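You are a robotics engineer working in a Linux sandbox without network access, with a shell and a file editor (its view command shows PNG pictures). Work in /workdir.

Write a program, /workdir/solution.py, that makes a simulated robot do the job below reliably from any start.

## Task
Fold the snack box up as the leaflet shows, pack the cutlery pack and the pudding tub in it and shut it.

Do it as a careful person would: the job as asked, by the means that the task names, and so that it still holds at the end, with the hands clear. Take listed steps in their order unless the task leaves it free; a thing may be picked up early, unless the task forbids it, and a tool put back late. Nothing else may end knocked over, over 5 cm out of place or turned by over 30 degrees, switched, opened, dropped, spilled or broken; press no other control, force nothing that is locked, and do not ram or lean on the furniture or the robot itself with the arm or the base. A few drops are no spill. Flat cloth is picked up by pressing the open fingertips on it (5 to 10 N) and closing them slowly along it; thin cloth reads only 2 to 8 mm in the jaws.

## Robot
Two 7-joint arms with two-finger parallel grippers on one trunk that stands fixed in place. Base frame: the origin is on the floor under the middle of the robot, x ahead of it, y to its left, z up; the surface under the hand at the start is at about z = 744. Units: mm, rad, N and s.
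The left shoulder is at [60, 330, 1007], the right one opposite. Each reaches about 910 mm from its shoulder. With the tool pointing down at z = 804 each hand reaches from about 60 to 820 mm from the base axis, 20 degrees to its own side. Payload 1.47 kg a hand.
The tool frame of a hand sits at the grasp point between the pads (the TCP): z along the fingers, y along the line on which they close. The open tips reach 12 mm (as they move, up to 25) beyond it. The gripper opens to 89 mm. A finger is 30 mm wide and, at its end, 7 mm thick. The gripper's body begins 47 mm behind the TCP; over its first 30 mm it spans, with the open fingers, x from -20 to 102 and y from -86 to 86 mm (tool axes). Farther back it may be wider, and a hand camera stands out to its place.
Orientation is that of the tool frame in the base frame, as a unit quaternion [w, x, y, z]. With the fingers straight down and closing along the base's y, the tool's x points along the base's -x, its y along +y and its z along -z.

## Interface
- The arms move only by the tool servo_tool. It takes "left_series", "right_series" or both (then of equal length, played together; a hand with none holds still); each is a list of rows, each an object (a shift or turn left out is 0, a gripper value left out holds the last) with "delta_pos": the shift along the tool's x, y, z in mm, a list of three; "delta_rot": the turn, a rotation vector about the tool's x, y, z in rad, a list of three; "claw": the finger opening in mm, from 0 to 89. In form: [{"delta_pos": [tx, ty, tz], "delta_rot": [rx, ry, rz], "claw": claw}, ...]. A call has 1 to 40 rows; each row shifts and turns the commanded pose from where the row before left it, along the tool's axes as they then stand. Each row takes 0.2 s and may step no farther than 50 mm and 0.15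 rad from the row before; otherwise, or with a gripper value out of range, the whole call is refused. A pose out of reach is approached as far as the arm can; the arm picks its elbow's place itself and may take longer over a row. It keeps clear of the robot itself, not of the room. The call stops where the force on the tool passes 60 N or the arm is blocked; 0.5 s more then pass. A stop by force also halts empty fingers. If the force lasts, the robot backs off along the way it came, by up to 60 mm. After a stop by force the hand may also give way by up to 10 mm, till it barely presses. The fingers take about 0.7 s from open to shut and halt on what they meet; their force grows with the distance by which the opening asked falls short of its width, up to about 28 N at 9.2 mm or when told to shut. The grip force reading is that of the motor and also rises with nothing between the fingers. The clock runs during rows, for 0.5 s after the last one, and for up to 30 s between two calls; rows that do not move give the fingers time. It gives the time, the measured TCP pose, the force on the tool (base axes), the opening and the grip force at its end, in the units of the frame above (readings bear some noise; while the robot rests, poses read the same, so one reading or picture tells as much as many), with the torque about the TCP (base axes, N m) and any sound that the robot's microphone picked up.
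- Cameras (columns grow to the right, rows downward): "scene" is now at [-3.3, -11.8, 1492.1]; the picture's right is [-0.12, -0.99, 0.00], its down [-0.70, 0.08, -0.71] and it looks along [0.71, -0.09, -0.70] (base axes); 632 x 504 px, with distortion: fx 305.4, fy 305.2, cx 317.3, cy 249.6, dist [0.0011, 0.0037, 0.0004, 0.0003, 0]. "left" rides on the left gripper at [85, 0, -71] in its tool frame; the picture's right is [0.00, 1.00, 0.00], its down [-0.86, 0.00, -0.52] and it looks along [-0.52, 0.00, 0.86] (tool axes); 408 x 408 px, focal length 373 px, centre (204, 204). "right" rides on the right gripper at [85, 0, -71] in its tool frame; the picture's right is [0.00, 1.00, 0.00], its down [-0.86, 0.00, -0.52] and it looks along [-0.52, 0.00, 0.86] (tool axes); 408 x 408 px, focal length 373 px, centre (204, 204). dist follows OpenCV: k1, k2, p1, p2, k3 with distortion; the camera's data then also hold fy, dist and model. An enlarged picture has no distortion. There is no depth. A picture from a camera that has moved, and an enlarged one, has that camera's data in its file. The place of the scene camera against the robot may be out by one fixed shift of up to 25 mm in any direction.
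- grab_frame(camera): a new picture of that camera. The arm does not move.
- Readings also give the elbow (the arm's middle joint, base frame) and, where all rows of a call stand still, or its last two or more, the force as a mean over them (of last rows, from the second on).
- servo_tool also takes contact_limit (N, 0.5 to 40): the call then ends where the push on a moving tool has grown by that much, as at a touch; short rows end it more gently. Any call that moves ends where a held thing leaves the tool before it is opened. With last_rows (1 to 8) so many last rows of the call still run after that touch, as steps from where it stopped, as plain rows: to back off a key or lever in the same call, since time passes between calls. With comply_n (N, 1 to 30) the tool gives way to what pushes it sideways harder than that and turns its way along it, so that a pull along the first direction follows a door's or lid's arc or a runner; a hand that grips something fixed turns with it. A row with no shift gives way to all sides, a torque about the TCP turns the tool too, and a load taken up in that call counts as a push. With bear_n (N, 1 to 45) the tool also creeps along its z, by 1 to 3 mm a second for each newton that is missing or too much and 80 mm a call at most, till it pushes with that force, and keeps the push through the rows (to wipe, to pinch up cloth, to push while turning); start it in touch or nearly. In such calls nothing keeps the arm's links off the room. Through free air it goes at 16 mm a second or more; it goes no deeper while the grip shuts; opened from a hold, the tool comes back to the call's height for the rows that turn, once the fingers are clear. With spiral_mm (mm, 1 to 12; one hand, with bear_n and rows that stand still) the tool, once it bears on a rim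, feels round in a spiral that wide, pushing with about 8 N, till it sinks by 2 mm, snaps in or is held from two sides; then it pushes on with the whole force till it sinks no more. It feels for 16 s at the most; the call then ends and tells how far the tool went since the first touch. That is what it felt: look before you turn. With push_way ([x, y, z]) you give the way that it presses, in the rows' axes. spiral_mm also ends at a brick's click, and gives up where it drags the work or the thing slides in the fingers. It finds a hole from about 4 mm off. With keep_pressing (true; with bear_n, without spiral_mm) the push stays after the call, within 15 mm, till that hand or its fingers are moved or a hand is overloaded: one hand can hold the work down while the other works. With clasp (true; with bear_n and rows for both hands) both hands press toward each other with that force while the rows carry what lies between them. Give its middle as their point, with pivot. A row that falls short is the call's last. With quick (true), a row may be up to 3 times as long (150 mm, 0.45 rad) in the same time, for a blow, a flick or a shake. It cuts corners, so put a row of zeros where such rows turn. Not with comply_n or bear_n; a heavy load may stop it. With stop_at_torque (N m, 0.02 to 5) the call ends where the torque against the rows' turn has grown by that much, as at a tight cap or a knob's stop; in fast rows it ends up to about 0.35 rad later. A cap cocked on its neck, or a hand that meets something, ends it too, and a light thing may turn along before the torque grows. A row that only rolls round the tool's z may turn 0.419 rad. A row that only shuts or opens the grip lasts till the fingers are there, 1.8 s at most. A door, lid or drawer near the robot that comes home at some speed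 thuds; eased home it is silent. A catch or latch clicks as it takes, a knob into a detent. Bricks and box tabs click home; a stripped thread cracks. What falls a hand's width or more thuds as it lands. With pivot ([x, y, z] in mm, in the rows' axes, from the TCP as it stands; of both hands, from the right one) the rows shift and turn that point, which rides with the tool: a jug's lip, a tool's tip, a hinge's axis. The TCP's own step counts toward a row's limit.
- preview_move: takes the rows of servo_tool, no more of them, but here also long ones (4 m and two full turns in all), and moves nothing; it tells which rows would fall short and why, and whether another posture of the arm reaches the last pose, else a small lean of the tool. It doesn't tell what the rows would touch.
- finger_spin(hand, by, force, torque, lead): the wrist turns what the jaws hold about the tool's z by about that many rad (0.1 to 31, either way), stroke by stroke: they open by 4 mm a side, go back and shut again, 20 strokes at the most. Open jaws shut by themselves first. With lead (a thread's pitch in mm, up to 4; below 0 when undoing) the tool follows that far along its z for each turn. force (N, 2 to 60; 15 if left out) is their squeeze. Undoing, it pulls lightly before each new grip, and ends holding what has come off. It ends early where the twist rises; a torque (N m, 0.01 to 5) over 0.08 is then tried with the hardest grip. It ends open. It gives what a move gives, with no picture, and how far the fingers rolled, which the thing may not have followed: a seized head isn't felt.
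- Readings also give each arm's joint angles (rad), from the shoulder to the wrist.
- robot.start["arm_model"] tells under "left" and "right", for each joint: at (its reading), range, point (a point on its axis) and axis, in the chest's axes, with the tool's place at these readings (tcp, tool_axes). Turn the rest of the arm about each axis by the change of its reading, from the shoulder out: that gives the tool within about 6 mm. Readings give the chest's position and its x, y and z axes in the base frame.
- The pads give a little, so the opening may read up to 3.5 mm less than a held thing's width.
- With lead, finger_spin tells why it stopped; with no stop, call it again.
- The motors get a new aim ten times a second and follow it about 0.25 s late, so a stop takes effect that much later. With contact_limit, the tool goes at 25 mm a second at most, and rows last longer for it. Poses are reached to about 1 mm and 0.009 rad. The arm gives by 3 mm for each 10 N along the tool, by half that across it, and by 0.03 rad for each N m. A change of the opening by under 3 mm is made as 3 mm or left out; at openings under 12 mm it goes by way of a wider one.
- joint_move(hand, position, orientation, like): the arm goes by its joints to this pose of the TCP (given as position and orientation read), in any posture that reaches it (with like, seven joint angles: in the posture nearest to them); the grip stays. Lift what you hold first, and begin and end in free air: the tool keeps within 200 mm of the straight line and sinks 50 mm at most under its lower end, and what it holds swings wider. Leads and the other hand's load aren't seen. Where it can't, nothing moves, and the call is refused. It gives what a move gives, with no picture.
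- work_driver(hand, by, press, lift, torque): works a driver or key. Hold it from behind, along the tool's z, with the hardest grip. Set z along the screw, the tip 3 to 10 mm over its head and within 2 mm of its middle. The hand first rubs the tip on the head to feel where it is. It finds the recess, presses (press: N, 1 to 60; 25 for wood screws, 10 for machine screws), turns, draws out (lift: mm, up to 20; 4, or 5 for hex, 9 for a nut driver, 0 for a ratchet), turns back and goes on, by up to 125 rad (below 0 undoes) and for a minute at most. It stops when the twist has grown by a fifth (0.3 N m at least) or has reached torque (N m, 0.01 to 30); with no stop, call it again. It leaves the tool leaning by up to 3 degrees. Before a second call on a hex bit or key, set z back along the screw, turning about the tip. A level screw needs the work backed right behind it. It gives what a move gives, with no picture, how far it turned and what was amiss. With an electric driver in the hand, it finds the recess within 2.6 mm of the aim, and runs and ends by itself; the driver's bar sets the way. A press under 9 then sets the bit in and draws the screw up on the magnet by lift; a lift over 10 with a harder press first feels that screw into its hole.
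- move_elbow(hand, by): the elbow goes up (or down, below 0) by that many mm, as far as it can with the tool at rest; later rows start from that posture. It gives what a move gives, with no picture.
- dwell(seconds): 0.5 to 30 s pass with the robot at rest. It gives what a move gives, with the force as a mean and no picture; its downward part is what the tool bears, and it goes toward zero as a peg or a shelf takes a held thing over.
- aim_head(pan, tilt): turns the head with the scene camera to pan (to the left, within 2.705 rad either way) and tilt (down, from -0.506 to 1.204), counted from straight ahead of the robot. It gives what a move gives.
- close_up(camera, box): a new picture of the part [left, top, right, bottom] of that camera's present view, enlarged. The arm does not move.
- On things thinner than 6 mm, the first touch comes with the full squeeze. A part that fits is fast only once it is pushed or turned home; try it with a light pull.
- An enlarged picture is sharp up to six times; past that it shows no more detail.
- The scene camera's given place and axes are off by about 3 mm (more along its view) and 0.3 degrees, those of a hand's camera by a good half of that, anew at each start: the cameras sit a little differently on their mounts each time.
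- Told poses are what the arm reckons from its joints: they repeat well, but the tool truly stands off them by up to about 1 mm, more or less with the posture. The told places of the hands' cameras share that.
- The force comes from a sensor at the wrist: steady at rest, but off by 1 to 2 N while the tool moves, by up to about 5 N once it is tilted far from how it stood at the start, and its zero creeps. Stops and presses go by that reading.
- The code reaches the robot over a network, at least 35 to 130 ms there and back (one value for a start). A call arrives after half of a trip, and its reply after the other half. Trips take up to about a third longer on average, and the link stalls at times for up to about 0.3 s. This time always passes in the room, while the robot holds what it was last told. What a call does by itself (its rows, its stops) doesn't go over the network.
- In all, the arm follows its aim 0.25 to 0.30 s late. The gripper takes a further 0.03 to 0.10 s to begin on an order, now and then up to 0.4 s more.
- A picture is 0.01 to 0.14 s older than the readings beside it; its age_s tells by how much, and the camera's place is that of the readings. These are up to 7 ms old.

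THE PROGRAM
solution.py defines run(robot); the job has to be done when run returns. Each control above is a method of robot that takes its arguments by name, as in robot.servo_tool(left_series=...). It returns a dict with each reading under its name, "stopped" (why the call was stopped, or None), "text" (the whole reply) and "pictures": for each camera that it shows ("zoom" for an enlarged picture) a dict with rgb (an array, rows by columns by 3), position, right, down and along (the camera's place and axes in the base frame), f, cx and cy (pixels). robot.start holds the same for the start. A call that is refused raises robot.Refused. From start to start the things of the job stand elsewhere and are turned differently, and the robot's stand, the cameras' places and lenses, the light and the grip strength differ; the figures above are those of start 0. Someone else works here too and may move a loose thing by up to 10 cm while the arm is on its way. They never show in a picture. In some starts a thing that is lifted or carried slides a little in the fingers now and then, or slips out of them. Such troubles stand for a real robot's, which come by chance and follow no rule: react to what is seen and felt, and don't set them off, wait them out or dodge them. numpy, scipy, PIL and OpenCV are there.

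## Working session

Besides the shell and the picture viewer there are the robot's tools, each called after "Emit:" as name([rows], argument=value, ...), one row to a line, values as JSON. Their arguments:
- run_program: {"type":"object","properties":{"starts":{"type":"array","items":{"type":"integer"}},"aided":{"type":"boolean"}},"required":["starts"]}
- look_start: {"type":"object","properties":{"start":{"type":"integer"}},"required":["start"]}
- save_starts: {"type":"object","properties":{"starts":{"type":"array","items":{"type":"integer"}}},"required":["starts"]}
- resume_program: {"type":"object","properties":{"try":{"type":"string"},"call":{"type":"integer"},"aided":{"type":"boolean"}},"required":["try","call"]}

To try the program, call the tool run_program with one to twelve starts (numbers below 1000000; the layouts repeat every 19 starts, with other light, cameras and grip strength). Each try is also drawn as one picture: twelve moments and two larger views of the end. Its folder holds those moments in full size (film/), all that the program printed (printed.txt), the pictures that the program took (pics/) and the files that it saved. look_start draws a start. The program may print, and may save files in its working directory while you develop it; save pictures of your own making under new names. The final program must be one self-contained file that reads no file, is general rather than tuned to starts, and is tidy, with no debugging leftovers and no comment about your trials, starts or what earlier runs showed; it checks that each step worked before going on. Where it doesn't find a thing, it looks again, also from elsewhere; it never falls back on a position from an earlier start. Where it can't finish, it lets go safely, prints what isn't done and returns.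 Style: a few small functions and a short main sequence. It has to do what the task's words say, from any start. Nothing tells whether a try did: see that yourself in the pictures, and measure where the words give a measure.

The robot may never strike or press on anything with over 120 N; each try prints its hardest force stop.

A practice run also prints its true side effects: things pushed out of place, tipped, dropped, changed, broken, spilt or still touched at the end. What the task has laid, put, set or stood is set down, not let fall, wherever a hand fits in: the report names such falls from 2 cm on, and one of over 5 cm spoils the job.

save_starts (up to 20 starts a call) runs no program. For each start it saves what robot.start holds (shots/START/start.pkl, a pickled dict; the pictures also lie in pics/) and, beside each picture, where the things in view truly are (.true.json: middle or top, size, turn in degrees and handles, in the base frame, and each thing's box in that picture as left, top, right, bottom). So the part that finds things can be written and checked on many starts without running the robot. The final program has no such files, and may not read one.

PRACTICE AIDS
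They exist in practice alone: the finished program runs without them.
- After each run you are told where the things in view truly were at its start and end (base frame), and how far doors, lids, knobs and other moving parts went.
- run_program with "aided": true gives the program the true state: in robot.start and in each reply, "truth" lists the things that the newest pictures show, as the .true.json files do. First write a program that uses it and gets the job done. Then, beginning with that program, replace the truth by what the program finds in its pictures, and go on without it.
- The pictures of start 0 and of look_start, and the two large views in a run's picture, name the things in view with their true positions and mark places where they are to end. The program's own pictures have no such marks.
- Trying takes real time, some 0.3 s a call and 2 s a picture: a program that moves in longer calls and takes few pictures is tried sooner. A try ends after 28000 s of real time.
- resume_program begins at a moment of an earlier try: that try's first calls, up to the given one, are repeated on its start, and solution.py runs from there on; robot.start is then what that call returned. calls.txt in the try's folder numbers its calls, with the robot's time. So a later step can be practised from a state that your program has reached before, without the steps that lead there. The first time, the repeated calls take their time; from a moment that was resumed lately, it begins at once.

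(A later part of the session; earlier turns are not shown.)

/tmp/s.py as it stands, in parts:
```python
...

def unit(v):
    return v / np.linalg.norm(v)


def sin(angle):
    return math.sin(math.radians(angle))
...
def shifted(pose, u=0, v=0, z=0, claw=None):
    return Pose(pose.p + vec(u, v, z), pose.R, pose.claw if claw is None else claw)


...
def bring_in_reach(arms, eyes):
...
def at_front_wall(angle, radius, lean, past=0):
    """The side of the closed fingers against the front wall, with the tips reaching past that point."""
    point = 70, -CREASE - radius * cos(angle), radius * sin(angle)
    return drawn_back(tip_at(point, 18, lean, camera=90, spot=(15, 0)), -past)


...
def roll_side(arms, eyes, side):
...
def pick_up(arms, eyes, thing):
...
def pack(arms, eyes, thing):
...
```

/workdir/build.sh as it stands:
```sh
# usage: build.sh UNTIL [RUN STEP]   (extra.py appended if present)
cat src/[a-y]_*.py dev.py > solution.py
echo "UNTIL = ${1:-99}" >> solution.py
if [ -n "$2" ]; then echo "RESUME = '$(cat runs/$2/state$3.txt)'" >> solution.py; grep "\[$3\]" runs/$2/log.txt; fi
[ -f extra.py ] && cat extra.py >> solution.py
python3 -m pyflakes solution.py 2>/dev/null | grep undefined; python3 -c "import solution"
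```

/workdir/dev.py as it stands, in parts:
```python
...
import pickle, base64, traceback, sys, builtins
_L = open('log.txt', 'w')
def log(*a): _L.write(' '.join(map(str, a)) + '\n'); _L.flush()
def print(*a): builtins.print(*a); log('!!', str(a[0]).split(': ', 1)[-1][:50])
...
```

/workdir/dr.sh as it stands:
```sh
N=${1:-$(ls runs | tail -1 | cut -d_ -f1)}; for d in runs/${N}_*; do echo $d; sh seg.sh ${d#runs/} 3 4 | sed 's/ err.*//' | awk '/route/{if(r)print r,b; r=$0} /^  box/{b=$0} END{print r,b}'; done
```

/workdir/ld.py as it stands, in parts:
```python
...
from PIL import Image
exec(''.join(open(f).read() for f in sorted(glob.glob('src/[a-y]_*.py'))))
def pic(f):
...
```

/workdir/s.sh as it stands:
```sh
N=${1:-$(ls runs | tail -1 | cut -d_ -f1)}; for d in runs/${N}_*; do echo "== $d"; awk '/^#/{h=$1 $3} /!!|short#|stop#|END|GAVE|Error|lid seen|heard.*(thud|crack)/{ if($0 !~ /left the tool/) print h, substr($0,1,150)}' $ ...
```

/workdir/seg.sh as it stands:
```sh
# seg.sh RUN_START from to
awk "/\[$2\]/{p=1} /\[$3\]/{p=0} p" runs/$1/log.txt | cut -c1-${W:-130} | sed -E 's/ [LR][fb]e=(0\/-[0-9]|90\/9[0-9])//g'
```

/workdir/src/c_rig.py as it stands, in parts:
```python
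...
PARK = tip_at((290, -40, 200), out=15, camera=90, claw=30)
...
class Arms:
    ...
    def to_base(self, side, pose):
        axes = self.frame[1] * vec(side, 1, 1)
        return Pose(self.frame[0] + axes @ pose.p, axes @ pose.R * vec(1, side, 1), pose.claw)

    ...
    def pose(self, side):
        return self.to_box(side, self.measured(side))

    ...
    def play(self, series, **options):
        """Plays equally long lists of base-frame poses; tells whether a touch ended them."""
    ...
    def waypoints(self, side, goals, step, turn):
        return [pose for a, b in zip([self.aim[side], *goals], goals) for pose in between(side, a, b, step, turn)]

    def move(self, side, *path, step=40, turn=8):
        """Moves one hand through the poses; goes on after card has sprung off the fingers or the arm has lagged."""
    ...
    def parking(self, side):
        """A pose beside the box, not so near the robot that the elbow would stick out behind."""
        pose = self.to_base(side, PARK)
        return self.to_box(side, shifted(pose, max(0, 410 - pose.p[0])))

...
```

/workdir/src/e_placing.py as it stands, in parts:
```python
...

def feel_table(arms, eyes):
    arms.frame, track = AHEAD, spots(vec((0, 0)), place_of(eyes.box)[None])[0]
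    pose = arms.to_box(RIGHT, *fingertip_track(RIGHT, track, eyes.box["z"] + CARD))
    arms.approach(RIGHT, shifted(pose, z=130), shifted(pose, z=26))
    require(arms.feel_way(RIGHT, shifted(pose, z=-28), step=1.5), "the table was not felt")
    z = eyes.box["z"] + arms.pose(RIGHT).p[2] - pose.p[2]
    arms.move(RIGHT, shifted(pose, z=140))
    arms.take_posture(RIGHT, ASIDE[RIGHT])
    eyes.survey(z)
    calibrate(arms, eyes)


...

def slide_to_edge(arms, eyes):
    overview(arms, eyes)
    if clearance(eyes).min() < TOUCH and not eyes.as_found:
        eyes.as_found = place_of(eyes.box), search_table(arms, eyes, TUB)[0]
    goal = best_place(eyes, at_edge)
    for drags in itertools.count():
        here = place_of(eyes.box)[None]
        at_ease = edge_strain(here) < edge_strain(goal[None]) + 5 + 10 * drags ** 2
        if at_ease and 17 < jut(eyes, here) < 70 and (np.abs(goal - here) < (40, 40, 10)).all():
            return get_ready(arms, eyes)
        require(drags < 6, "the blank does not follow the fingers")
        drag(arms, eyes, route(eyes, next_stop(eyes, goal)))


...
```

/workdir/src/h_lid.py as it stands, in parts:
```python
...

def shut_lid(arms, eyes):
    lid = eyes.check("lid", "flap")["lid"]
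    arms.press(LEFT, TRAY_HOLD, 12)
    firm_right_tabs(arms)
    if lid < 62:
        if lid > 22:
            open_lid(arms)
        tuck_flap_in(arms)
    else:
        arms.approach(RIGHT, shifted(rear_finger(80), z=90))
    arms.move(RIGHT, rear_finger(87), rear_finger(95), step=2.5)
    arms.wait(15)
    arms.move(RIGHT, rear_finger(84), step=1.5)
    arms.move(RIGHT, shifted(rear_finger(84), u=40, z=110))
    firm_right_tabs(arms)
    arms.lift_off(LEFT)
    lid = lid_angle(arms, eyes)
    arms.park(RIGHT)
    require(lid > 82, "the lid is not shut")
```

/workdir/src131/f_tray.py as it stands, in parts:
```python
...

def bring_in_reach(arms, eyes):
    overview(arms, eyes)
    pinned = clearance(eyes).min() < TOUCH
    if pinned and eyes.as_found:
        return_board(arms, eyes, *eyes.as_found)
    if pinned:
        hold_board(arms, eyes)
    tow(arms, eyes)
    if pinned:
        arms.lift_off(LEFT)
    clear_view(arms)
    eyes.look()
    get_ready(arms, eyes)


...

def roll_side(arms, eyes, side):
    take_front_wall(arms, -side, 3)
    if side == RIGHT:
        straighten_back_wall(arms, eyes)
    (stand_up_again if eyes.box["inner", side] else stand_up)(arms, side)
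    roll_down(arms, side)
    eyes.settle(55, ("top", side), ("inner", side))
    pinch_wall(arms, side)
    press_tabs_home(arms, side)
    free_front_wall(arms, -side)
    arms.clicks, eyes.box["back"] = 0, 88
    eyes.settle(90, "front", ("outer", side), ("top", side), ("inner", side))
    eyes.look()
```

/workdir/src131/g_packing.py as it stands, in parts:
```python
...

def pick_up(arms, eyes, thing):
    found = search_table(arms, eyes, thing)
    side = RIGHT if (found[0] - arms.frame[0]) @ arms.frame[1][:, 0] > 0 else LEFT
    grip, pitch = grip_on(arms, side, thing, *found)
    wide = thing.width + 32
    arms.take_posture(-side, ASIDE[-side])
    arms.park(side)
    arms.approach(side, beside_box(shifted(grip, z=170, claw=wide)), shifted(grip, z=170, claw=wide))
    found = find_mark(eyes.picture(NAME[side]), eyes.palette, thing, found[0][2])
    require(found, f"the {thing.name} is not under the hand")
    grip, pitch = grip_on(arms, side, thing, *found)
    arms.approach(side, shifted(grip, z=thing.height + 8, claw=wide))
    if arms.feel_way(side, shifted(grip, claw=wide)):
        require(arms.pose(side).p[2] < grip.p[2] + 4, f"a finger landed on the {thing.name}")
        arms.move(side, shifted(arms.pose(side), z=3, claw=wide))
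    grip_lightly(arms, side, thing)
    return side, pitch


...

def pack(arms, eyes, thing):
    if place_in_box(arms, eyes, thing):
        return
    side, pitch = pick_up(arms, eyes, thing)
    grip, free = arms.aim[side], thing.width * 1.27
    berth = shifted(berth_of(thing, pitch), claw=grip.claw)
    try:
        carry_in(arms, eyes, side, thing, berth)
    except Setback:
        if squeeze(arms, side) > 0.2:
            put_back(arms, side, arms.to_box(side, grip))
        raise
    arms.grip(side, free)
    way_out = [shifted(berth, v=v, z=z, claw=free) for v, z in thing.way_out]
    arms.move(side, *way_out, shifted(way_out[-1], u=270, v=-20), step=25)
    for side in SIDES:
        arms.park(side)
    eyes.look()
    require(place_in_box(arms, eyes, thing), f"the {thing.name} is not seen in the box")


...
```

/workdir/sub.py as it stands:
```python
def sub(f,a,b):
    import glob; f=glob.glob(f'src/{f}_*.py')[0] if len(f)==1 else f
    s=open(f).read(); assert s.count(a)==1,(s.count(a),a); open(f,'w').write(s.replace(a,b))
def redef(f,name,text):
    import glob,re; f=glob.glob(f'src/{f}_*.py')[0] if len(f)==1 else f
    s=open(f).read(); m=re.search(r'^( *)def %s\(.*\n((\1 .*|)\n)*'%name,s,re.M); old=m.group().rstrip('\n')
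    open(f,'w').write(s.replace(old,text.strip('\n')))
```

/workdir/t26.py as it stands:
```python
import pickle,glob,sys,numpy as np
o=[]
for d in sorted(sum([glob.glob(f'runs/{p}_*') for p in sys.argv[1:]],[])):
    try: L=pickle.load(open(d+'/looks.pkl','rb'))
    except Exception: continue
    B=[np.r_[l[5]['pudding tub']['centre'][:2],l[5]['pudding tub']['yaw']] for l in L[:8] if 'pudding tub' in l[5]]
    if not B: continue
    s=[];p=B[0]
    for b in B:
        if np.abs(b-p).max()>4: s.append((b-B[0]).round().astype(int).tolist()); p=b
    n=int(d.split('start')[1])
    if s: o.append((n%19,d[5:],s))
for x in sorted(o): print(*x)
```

```bash
cd /workdir; python3 - <<'E'
from sub import *
import glob,re
sub('a','''def unit(v):
    return v / np.linalg.norm(v)


''','')
sub('dev.py',"_L = open","def unit(v): return v / np.linalg.norm(v)\n_L = open")
for f in sorted(glob.glob('src/[a-y]_*.py')):
    s=open(f).read().strip('\n')+'\n'
    if 'd_eyes' in f and not s.startswith('#'): s='# ---------------------------------------------------------------- keeping track\n\n'+s
    s=re.sub(r'\n{4,}','\n\n\n',s)
    open(f,'w').write(s if 'a_geo' in f else '\n\n'+s)
E
cat src/[a-y]_*.py > /tmp/s.py; awk 'length>120{print FILENAME": "$0}' src/*.py; grep -n '#' /tmp/s.py | cut -c1-140; python3 - <<'E'
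import ast
t=ast.parse(open('/tmp/s.py').read())
print([n.name for n in t.body if isinstance(n,ast.FunctionDef) and not ast.get_docstring(n) and n.end_lineno-n.lineno>4])
E
```

```text
src/c_rig.py:         return self.play({side: self.waypoints(side, [self.to_base(side, pose) for pose in path], step, 2)}, contact_limit=5)
src/c_rig.py:                 self.move(side, shifted(self.pose(side), z=max(0, PARK.p[2] - self.pose(side).p[2])), self.parking(side))
src/f_tray.py:         lift = [at_front_wall(*point) for point in ((0, 70, 8, 22), (0, 56.5, 8, 22), (10, 56.5, 9, 21), (22, 56, 10, 20))]
src/f_tray.py:     u, front, radius = (np.interp(angle, (50, 80, 115), row) for row in ((106, 103, 101), (0, -17, -8), (140, 135, 122)))
src/h_lid.py:     path = [astride(*point) for point in ((0, 52, 34, 0, 24), (0, 62, 36, 0, 22), (2, 88, 39, 0, 18), (20, 98, 40, 3, 10),
33:# ---------------------------------------------------------------- geometry
97:# ---------------------------------------------------------------- the blank
165:# ---------------------------------------------------------------- seeing
331:# ---------------------------------------------------------------- moving
510:# ---------------------------------------------------------------- keeping track
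613:# ---------------------------------------------------------------- laying the blank out
619:NOTCHES = vec((165, 70, 1), (165, -70, -1), (133, 131, 0))  # u, v and the way along v in which a notch is open
866:# ---------------------------------------------------------------- folding the tray
1165:# ---------------------------------------------------------------- packing
1313:# ---------------------------------------------------------------- the lid
1425:# ---------------------------------------------------------------- the job
['survey', 'feel_table', 'slide_to_edge', 'bring_in_reach', 'lift_lid', 'turn_ears_in', 'roll_side', 'pick_up', 'carry_in', 'pack', 'shut_lid', 'run']
```

```bash
cd /workdir; cat > p.py <<'E'
from sub import *
sub('c','''        return self.play({side: self.waypoints(side, [self.to_base(side, pose) for pose in path], step, 2)}, contact_limit=5)
''','''        goals = [self.to_base(side, pose) for pose in path]
        return self.play({side: self.waypoints(side, goals, step, 2)}, contact_limit=5)
''')
sub('c','''                self.move(side, shifted(self.pose(side), z=max(0, PARK.p[2] - self.pose(side).p[2])), self.parking(side))
''','''                here = self.pose(side)
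                self.move(side, shifted(here, z=max(0, PARK.p[2] - here.p[2])), self.parking(side))
''')
sub('f','lift = [at_front_wall(*point) for point in ((0, 70','lift = [at_front_wall(*point) for point in (\n            (0, 70')
sub('f','''    u, front, radius = (np.interp(angle, (50, 80, 115), row) for row in ((106, 103, 101), (0, -17, -8), (140, 135, 122)))
''','''    u, front, radius = (np.interp(angle, (50, 80, 115), row)
                        for row in ((106, 103, 101), (0, -17, -8), (140, 135, 122)))
''')
sub('h','''((0, 52, 34, 0, 24), (0, 62, 36, 0, 22), (2, 88, 39, 0, 18), (20, 98, 40, 3, 10),
                                          (35, 108, 40, 8, 3), (45, 112, 40, 12), (56, 115, 38, 18), (63, 115, 36, 20),
                                          (69, 113, 33, 20),''','''(
        (0, 52, 34, 0, 24), (0, 62, 36, 0, 22), (2, 88, 39, 0, 18), (20, 98, 40, 3, 10),
        (35, 108, 40, 8, 3), (45, 112, 40, 12), (56, 115, 38, 18), (63, 115, 36, 20),
        (69, 113, 33, 20),''')
for f,head,doc in (
 ('e','feel_table(arms, eyes)',"Finds the table's height by touching the blank, then measures the blank again at that height."),
 ('e','slide_to_edge(arms, eyes)',"Drags the flat blank until its front wall juts out over the table's edge."),
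 ('f','bring_in_reach(arms, eyes)',"Tows the blank to where it is folded, holding the board down if that lies on it."),
 ('f','roll_side(arms, eyes, side)',"Rolls a side wall in over the ears and locks its tabs, while the other hand holds the front wall."),
 ('g','pick_up(arms, eyes, thing)',"Finds a thing, measures it again from above and grips it; gives the hand and its lean."),
 ('g','pack(arms, eyes, thing)',"Sets a thing down in the tray, or back where it lay if it does not go in."),
 ('h','shut_lid(arms, eyes)',"Tucks the flap in, presses the lid home and looks whether it stays down."),
 ): sub(f,f'def {head}:\n',f'def {head}:\n    """{doc}"""\n')
E
python3 p.py; sh build.sh; rm -rf src133; cp -r src src133
```

```text
(no output)
```

Emit:
run_program(starts=[101,98,106,104], aided=true)

```text
start 101: the program ran to its end; ended at 1064 s after 564 calls; force stops 0; side effects: none; picture: runs/133_start101/film.png
truly, at the start (base frame, mm): snack box middle [428.0, -80.0, 743.0], turned -77.0 degrees; cutlery pack middle [473.0, 196.0, 760.0], turned 89.0 degrees; snack box inside top [432.0, -79.0, 744.0], turned -77.0 degrees; pudding tub middle [396.0, 310.0, 768.0], turned 1.0 degrees; white kitchen board middle [432.0, 230.0, 747.0], turned 1.0 degrees; snack box back wall middle [516.0, -61.0, 743.0], turned to 0.0 degrees (shut 90.0, open 0.0); snack box right back ear middle [541.0, -182.0, 743.0], turned to 0.0 degrees (shut 90.0, open 0.0); snack box right outer wall middle [457.0, -209.0, 743.0], turned to 0.0 degrees (shut 90.0, open 0.0); snack box right wall top middle [465.0, -242.0, 743.0], turned to -0.0 degrees (shut 90.0, open 0.0); snack box front wall middle [341.0, -100.0, 743.0], turned to -0.0 degrees (shut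 90.0, open 0.0); snack box lid middle [602.0, -41.0, 743.0], turned to -0.0 degrees (shut 90.0, open 0.0); snack box right front ear middle [370.0, -221.0, 743.0], turned to -0.0 degrees (shut 90.0, open 0.0); snack box right inner wall middle [472.0, -274.0, 743.0], turned to -0.0 degrees (shut 90.0, open 0.0); snack box right lid wing middle [629.0, -154.0, 743.0], turned to 0.0 degrees (shut 90.0, open 0.0); snack box left back ear middle [487.0, 60.0, 743.0], turned to 0.0 degrees (shut 90.0, open 0.0); snack box left lid wing middle [578.0, 72.0, 743.0], turned to 0.0 degrees (shut 90.0, open 0.0)
truly, at the end (base frame, mm): snack box middle [504.0, -177.0, 743.0], turned -99.0 degrees; cutlery pack middle [540.0, -181.0, 752.0], turned 84.0 degrees; pudding tub middle [496.0, -175.0, 762.0], turned -113.0 degrees; white kitchen board middle [455.0, 225.0, 746.0], turned 11.0 degrees; snack box right wall top middle [489.0, -275.0, 805.0], turned to 88.5 degrees (shut 90.0, open 0.0); snack box left wall top middle [519.0, -80.0, 805.0], turned to 88.4 degrees (shut 90.0, open 0.0); snack box right outer wall middle [489.0, -277.0, 774.0], turned to 89.6 degrees (shut 90.0, open 0.0); snack box left outer wall middle [519.0, -77.0, 774.0], turned to 89.6 degrees (shut 90.0, open 0.0); snack box right inner wall middle [490.0, -272.0, 774.0], turned to 90.9 degrees (shut 90.0, open 0.0); snack box right lid wing middle [490.0, -266.0, 779.0], turned to 96.0 degrees (shut 90.0, open 0.0); snack box left inner wall middle [518.0, -83.0, 774.0], turned to 90.9 degrees (shut 90.0, open 0.0); snack box left lid wing middle [517.0, -88.0, 779.0], turned to 94.5 degrees (shut 90.0, open 0.0); snack box lid middle [504.0, -177.0, 803.0], turned to 91.1 degrees (shut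 90.0, open 0.0); snack box front wall middle [446.0, -169.0, 773.0], turned to 89.4 degrees (shut 90.0, open 0.0); snack box tuck flap middle [448.0, -169.0, 773.0], turned to 88.5 degrees (shut 90.0, open 0.0); leaflet middle [837.0, 23.0, 874.0], turned -78.0 degrees
truly, parts that move: snack box back wall turns from 90 (shut) to 0 (open) degrees: 0 at the start, 0 to 94 on the way, 91 at the end; snack box right back ear turns from 90 (shut) to 0 (open) degrees: 0 at the start, -1.3 to 162 on the way, 90 at the end; snack box right outer wall turns from 90 (shut) to 0 (open) degrees: 0 at the start, 0 to 90.7 on the way, 89.6 at the end; snack box right wall top turns from 90 (shut) to 0 (open) degrees: -0 at the start, -0 to 103.2 on the way, 88.5 at the end; snack box front wall turns from 90 (shut) to 0 (open) degrees: -0 at the start, -0 to 145.9 on the way, 89.4 at the end; snack box lid turns from 90 (shut) to 0 (open) degrees: -0 at the start, -2.4 to 91.1 on the way, 91.1 at the end; snack box right front ear turns from 90 (shut) to 0 (open) degrees: -0 at the start, -18.4 to 161.3 on the way, 90 at the end; snack box right inner wall turns from 90 (shut) to 0 (open) degrees: -0 at the start, -0 to 107 on the way, 90.9 at the end

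start 98: the program ran to its end; ended at 1104 s after 530 calls; force stops 0; side effects: none; picture: runs/133_start98/film.png
truly, at the start (base frame, mm): snack box middle [547.0, -224.0, 734.0], turned -104.0 degrees; cutlery pack middle [583.0, 107.0, 750.0], turned -34.0 degrees; snack box inside top [551.0, -225.0, 735.0], turned -104.0 degrees; pudding tub middle [720.0, 110.0, 759.0], turned -122.0 degrees; snack box right outer wall middle [516.0, -352.0, 734.0], turned to -0.0 degrees (shut 90.0, open 0.0); snack box front wall middle [461.0, -203.0, 734.0], turned to 0.0 degrees (shut 90.0, open 0.0); snack box back wall middle [634.0, -245.0, 734.0], turned to -0.0 degrees (shut 90.0, open 0.0); snack box right front ear middle [432.0, -324.0, 734.0], turned to -0.0 degrees (shut 90.0, open 0.0); snack box right wall top middle [508.0, -385.0, 734.0], turned to -0.0 degrees (shut 90.0, open 0.0); snack box right back ear middle [603.0, -366.0, 734.0], turned to 0.0 degrees (shut 90.0, open 0.0); snack box right inner wall middle [500.0, -416.0, 734.0], turned to 0.0 degrees (shut 90.0, open 0.0); snack box left outer wall middle [579.0, -96.0, 734.0], turned to -0.0 degrees (shut 90.0, open 0.0); snack box left front ear middle [492.0, -82.0, 734.0], turned to -0.0 degrees (shut 90.0, open 0.0); snack box lid middle [720.0, -267.0, 734.0], turned to 0.0 degrees (shut 90.0, open 0.0); snack box left back ear middle [662.0, -124.0, 734.0], turned to 0.0 degrees (shut 90.0, open 0.0); snack box right lid wing middle [694.0, -379.0, 734.0], turned to 0.0 degrees (shut 90.0, open 0.0)
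truly, at the end (base frame, mm): cutlery pack middle [537.0, -211.0, 744.0], turned -95.0 degrees; pudding tub middle [497.0, -207.0, 753.0], turned -109.0 degrees; snack box right wall top middle [491.0, -305.0, 797.0], turned to 88.7 degrees (shut 90.0, open 0.0); snack box left wall top middle [512.0, -109.0, 797.0], turned to 89.0 degrees (shut 90.0, open 0.0); white kitchen board middle [634.0, 123.0, 737.0], turned -122.0 degrees; snack box right outer wall middle [491.0, -308.0, 766.0], turned to 89.6 degrees (shut 90.0, open 0.0); snack box left outer wall middle [512.0, -107.0, 766.0], turned to 89.6 degrees (shut 90.0, open 0.0); snack box right inner wall middle [491.0, -303.0, 766.0], turned to 90.6 degrees (shut 90.0, open 0.0); snack box right lid wing middle [491.0, -297.0, 771.0], turned to 95.0 degrees (shut 90.0, open 0.0); snack box left lid wing middle [510.0, -117.0, 771.0], turned to 95.4 degrees (shut 90.0, open 0.0); snack box lid middle [502.0, -207.0, 795.0], turned to 91.0 degrees (shut 90.0, open 0.0); snack box front wall middle [443.0, -201.0, 765.0], turned to 89.4 degrees (shut 90.0, open 0.0); snack box tuck flap middle [445.0, -201.0, 764.0], turned to 88.6 degrees (shut 90.0, open 0.0); snack box back wall middle [559.0, -213.0, 766.0], turned to 91.0 degrees (shut 90.0, open 0.0)
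truly, parts that move: snack box right outer wall turns from 90 (shut) to 0 (open) degrees: -0 at the start, -0 to 90.6 on the way, 89.6 at the end; snack box front wall turns from 90 (shut) to 0 (open) degrees: 0 at the start, 0 to 138.8 on the way, 89.4 at the end; snack box back wall turns from 90 (shut) to 0 (open) degrees: -0 at the start, -0 to 93.9 on the way, 91 at the end; snack box right front ear turns from 90 (shut) to 0 (open) degrees: -0 at the start, -2.8 to 159.1 on the way, 90 at the end; snack box right wall top turns from 90 (shut) to 0 (open) degrees: -0 at the start, -0 to 103.5 on the way, 88.7 at the end; snack box right back ear turns from 90 (shut) to 0 (open) degrees: 0 at the start, -1.3 to 155.4 on the way, 90 at the end; snack box right inner wall turns from 90 (shut) to 0 (open) degrees: 0 at the start, 0 to 107.3 on the way, 90.6 at the end; snack box left outer wall turns from 90 (shut) to 0 (open) degrees: -0 at the start, -0.8 to 90.5 on the way, 89.6 at the end
Trying to pack the pudding tub: the pudding tub is not in the jaws.

start 106: the program ran to its end; ended at 1058 s after 480 calls; force stops 0; side effects: none; picture: runs/133_start106/film.png
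truly, at the start (base frame, mm): snack box middle [315.0, -558.0, 750.0], turned -83.0 degrees; cutlery pack middle [599.0, -169.0, 765.0], turned 78.0 degrees; snack box inside top [319.0, -557.0, 751.0], turned -83.0 degrees; pudding tub middle [544.0, -43.0, 775.0], turned -10.0 degrees; snack box left outer wall middle [298.0, -427.0, 750.0], turned to -0.0 degrees (shut 90.0, open 0.0); snack box left wall top middle [294.0, -394.0, 750.0], turned to 0.0 degrees (shut 90.0, open 0.0); snack box left inner wall middle [290.0, -361.0, 750.0], turned to 0.0 degrees (shut 90.0, open 0.0); snack box left back ear middle [386.0, -423.0, 750.0], turned to 0.0 degrees (shut 90.0, open 0.0); snack box back wall middle [404.0, -546.0, 750.0], turned to -0.0 degrees (shut 90.0, open 0.0); snack box left lid wing middle [478.0, -420.0, 750.0], turned to 0.0 degrees (shut 90.0, open 0.0); snack box front wall middle [226.0, -569.0, 750.0], turned to 0.0 degrees (shut 90.0, open 0.0); snack box lid middle [491.0, -535.0, 750.0], turned to 0.0 degrees (shut 90.0, open 0.0); white kitchen board middle [565.0, -128.0, 753.0], turned -10.0 degrees; snack box tuck flap middle [576.0, -524.0, 750.0], turned to -0.0 degrees (shut 90.0, open 0.0); snack box right lid wing middle [507.0, -650.0, 750.0], turned to 0.0 degrees (shut 90.0, open 0.0)
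truly, at the end (base frame, mm): snack box middle [394.0, -340.0, 750.0], turned -90.0 degrees; cutlery pack middle [432.0, -342.0, 759.0], turned 91.0 degrees; pudding tub middle [389.0, -342.0, 769.0], turned 27.0 degrees; snack box left wall top middle [394.0, -241.0, 812.0], turned to 88.4 degrees (shut 90.0, open 0.0); snack box right wall top middle [394.0, -439.0, 812.0], turned to 88.8 degrees (shut 90.0, open 0.0); snack box left outer wall middle [394.0, -239.0, 781.0], turned to 89.6 degrees (shut 90.0, open 0.0); snack box right outer wall middle [394.0, -441.0, 781.0], turned to 89.6 degrees (shut 90.0, open 0.0); snack box left lid wing middle [393.0, -250.0, 786.0], turned to 95.1 degrees (shut 90.0, open 0.0); snack box right back ear middle [426.0, -439.0, 779.0], turned to 89.5 degrees (shut 90.0, open 0.0); snack box right inner wall middle [394.0, -436.0, 781.0], turned to 90.5 degrees (shut 90.0, open 0.0); snack box right lid wing middle [393.0, -431.0, 786.0], turned to 95.1 degrees (shut 90.0, open 0.0); white kitchen board middle [565.0, -128.0, 753.0], turned -10.0 degrees; leaflet middle [707.0, -647.0, 881.0], turned -104.0 degrees; snack box lid middle [394.0, -340.0, 810.0], turned to 91.0 degrees (shut 90.0, open 0.0); snack box back wall middle [452.0, -340.0, 781.0], turned to 91.0 degrees (shut 90.0, open 0.0); snack box tuck flap middle [337.0, -340.0, 780.0], turned to 88.6 degrees (shut 90.0, open 0.0)
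truly, parts that move: snack box left outer wall turns from 90 (shut) to 0 (open) degrees: -0 at the start, -1.3 to 90.5 on the way, 89.6 at the end; snack box left wall top turns from 90 (shut) to 0 (open) degrees: 0 at the start, -0.4 to 103.5 on the way, 88.4 at the end; snack box left inner wall turns from 90 (shut) to 0 (open) degrees: 0 at the start, -0.2 to 105.9 on the way, 90.9 at the end; snack box left back ear turns from 90 (shut) to 0 (open) degrees: 0 at the start, -12.7 to 156.6 on the way, 89.5 at the end; snack box back wall turns from 90 (shut) to 0 (open) degrees: -0 at the start, -0 to 92.1 on the way, 91 at the end; snack box left lid wing turns from 90 (shut) to 0 (open) degrees: 0 at the start, 0 to 161 on the way, 95.1 at the end; snack box front wall turns from 90 (shut) to 0 (open) degrees: 0 at the start, 0 to 146.4 on the way, 89.3 at the end; snack box lid turns from 90 (shut) to 0 (open) degrees: 0 at the start, -2.4 to 91 on the way, 91 at the end

start 104: the program ran to its end; ended at 352 s after 230 calls; force stops 1, the hardest at 78 N; side effects: none; picture: runs/133_start104/film.png
truly, at the start (base frame, mm): snack box middle [439.0, -170.0, 742.0], turned -31.0 degrees; cutlery pack middle [537.0, 278.0, 758.0], turned 154.0 degrees; snack box inside top [441.0, -166.0, 743.0], turned -31.0 degrees; pudding tub middle [401.0, 256.0, 767.0], turned 66.0 degrees; snack box back wall middle [485.0, -93.0, 742.0], turned to -0.0 degrees (shut 90.0, open 0.0); snack box front wall middle [393.0, -247.0, 742.0], turned to 0.0 degrees (shut 90.0, open 0.0); snack box left outer wall middle [326.0, -102.0, 742.0], turned to -0.0 degrees (shut 90.0, open 0.0); snack box left back ear middle [377.0, -31.0, 742.0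], turned to 0.0 degrees (shut 90.0, open 0.0); white kitchen board middle [489.0, 255.0, 745.0], turned 66.0 degrees; snack box right outer wall middle [553.0, -237.0, 742.0], turned to -0.0 degrees (shut 90.0, open 0.0); snack box left front ear middle [287.0, -182.0, 742.0], turned to -0.0 degrees (shut 90.0, open 0.0); snack box left lid wing middle [431.0, 44.0, 742.0], turned to 0.0 degrees (shut 90.0, open 0.0); snack box right back ear middle [591.0, -158.0, 742.0], turned to 0.0 degrees (shut 90.0, open 0.0); snack box left wall top middle [297.0, -85.0, 742.0], turned to -0.0 degrees (shut 90.0, open 0.0); snack box lid middle [530.0, -17.0, 742.0], turned to 0.0 degrees (shut 90.0, open 0.0); snack box right front ear middle [501.0, -309.0, 742.0], turned to -0.0 degrees (shut 90.0, open 0.0)
truly, at the end (base frame, mm): snack box middle [335.0, -154.0, 742.0], turned -87.0 degrees; cutlery pack middle [537.0, 278.0, 758.0], turned 154.0 degrees; snack box inside top [339.0, -154.0, 743.0], turned -87.0 degrees; pudding tub middle [401.0, 256.0, 767.0], turned 66.0 degrees; snack box right inner wall middle [346.0, -352.0, 742.0], turned to -0.0 degrees (shut 90.0, open 0.0); snack box left inner wall middle [325.0, 44.0, 742.0], turned to -0.0 degrees (shut 90.0, open 0.0); white kitchen board middle [489.0, 255.0, 745.0], turned 66.0 degrees; snack box right wall top middle [344.0, -319.0, 742.0], turned to 0.0 degrees (shut 90.0, open 0.0); snack box left wall top middle [327.0, 11.0, 742.0], turned to 0.0 degrees (shut 90.0, open 0.0); snack box left back ear middle [417.0, -25.0, 743.0], turned to 0.6 degrees (shut 90.0, open 0.0); snack box right outer wall middle [342.0, -286.0, 742.0], turned to -0.0 degrees (shut 90.0, open 0.0); snack box right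 back ear middle [430.0, -274.0, 742.0], turned to 0.0 degrees (shut 90.0, open 0.0); snack box left outer wall middle [328.0, -22.0, 742.0], turned to -0.0 degrees (shut 90.0, open 0.0); snack box right front ear middle [278.0, -282.0, 771.0], turned to -8.8 degrees (shut 90.0, open 0.0); snack box left lid wing middle [508.0, -29.0, 742.0], turned to 0.1 degrees (shut 90.0, open 0.0); snack box left front ear middle [265.0, -34.0, 771.0], turned to -8.8 degrees (shut 90.0, open 0.0)
truly, parts that move: snack box back wall turns from 90 (shut) to 0 (open) degrees: -0 at the start, -0 to -0 on the way, -0 at the end; snack box front wall turns from 90 (shut) to 0 (open) degrees: 0 at the start, 0 to 146.8 on the way, 87.2 at the end; snack box left outer wall turns from 90 (shut) to 0 (open) degrees: -0 at the start, -0 to -0 on the way, -0 at the end; snack box left back ear turns from 90 (shut) to 0 (open) degrees: 0 at the start, 0 to 0.6 on the way, 0.6 at the end; snack box right outer wall turns from 90 (shut) to 0 (open) degrees: -0 at the start, -0 to -0 on the way, -0 at the end; snack box left front ear turns from 90 (shut) to 0 (open) degrees: -0 at the start, -21.2 to -0 on the way, -8.8 at the end; snack box left lid wing turns from 90 (shut) to 0 (open) degrees: 0 at the start, -0.1 to 0.1 on the way, 0.1 at the end; snack box right back ear turns from 90 (shut) to 0 (open) degrees: 0 at the start, 0 to 0 on the way, 0 at the end
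Trying to raise the front wall: stopped in row 10 (left hand): the force on the tool passed its limit at 78 N (the readings are from after the stop); the commanded pose is now the measured one.
Trying to slide the blank within easy reach: the right hand fell short.
Trying to slide the blank within easy reach: the right hand fell short.
Trying to slide the blank within easy reach: the right hand fell short.
Trying to slide the blank within easy reach: the right hand fell short.
Trying to slide the blank within easy reach: the right hand fell short.
```

```bash
cd /workdir; sh s.sh; sh dr.sh; python3 t26.py 133
```

```text
== runs/133_start101
#518[18]   lid seen 90 91.1
#518[18] END #564 t=1064 search_table+5=79 drag+6=88 drag+7=88
== runs/133_start104
#17[3]   stop#59 drag+10 stopped in row 10 (left hand): the force on the tool passed its limit at 78 N (the reading
#17[3] !! stopped in row 10 (left hand): the force on the to
#126[4]   short#134 take_front_wall+3 [ 54. -63.  41.] [ 55. -63. 100.] [-0.2 -0.8  0.4  3.1  1.1  1.  -2.3] [-112. -264. 1241.] [ 0. -0.  0.] t: 220.6
#126[4]   short#135 take_front_wall+3 [ 54. -63.  41.] [ 55. -63. 100.] [-0.2 -0.8  0.4  3.1  1.1  1.  -2.3] [-112. -264. 1241.] [ 0. -0.  0.] t: 221.3
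#126[4]   short#136 take_front_wall+3 [ 54. -63.  41.] [ 55. -63. 100.] [-0.2 -0.8  0.4  3.1  1.1  1.  -2.3] [-112. -264. 1241.] [ 0. -0. -0.] t: 222.1
#126[4] !! the right hand fell short.
#126[4]   short#155 take_front_wall+3 [ 54. -63.  41.] [ 54. -63. 101.] [-0.2 -0.8  0.5  3.1  1.1  1.  -2.2] [-113. -263. 1239.] [0. 0. 0.] t: 248.8
#126[4]   short#156 take_front_wall+3 [ 54. -63.  41.] [ 54. -63. 101.] [-0.2 -0.8  0.5  3.1  1.1  1.  -2.2] [-113. -263. 1239.] [0. 0. 0.] t: 249.6
#126[4]   short#157 take_front_wall+3 [ 54. -63.  41.] [ 54. -63. 101.] [-0.2 -0.8  0.5  3.1  1.1  1.  -2.2] [-113. -263. 1239.] [ 0. -0.  0.] t: 250.4
#126[4] !! the right hand fell short.
#126[4]   short#176 take_front_wall+3 [ 54. -63.  41.] [ 54. -63. 100.] [-0.2 -0.8  0.4  3.1  1.1  1.  -2.2] [-112. -270. 1242.] [0. 0. 0.] t: 277.1
#126[4]   short#177 take_front_wall+3 [ 54. -63.  41.] [ 54. -63. 100.] [-0.2 -0.8  0.4  3.1  1.1  1.  -2.2] [-112. -270. 1242.] [0. 0. 0.] t: 277.9
#126[4]   short#178 take_front_wall+3 [ 54. -63.  41.] [ 54. -63. 100.] [-0.2 -0.8  0.4  3.1  1.1  1.  -2.2] [-112. -270. 1242.] [0. 0. 0.] t: 278.6
#126[4] !! the right hand fell short.
#126[4]   short#197 take_front_wall+3 [ 54. -63.  41.] [ 55. -62. 100.] [-0.2 -0.8  0.4  3.1  1.1  1.  -2.2] [-111. -264. 1242.] [0. 0. 0.] t: 305.7
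#126[4]   short#198 take_front_wall+3 [ 54. -63.  41.] [ 55. -62. 100.] [-0.2 -0.8  0.4  3.1  1.1  1.  -2.2] [-111. -264. 1242.] [0. 0. 0.] t: 306.4
#126[4]   short#199 take_front_wall+3 [ 54. -63.  41.] [ 55. -62. 100.] [-0.2 -0.8  0.4  3.1  1.1  1.  -2.2] [-111. -264. 1242.] [0. 0. 0.] t: 307.2
#126[4] !! the right hand fell short.
#126[4]   short#218 take_front_wall+3 [ 54. -63.  41.] [ 54. -62. 101.] [-0.3 -0.8  0.5  3.1  1.1  1.  -2.3] [-111. -262. 1241.] [ 0. -0.  0.] t: 334.3
#126[4]   short#219 take_front_wall+3 [ 54. -63.  41.] [ 54. -62. 101.] [-0.3 -0.8  0.5  3.1  1.1  1.  -2.3] [-111. -262. 1241.] [0. 0. 0.] t: 335.1
#126[4]   short#220 take_front_wall+3 [ 54. -63.  41.] [ 54. -62. 101.] [-0.3 -0.8  0.5  3.1  1.1  1.  -2.3] [-111. -262. 1241.] [0. 0. 0.] t: 335.9
#126[4] !! the right hand fell short.
#126[4] GAVE UP
== runs/133_start106
#435[18]   lid seen 85.0 91.0
#435[18] END #480 t=1058 raise_side+13=112 pick_up+8=112 carry_in+3=112
== runs/133_start98
#337[14] !! the pudding tub is not in the jaws.
#486[18]   lid seen 90 91.0
#486[18] END #530 t=1104 search_table+5=78 pick_up+6=78 calibrate+4=80
runs/133_start101
  route to [352. -85. -90.] 23 [ 70. 131.] 13   box 339 -67 -96.9
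runs/133_start104
  route to [ 340. -190.  -90.] 53 [ 70. 131.] 0   box 430 -174 -38.0
  route to [ 340. -190.  -90.] 47 [ 70. 131.] 0   box 414 -179 -46.1
  route to [ 340. -190.  -90.] 39 [ 70. 131.] 0   box 334 -155 -87.0
runs/133_start106
  route to [ 322. -370. -115.] 55 [ 70. 131.] 0   box 319 -370 -113.8
runs/133_start98
  route to [ 454. -220. -100.] 25 [70. 70.] 0   box 461 -217 -101.2
6 133_start101 [[-4, 6, -3]]
```

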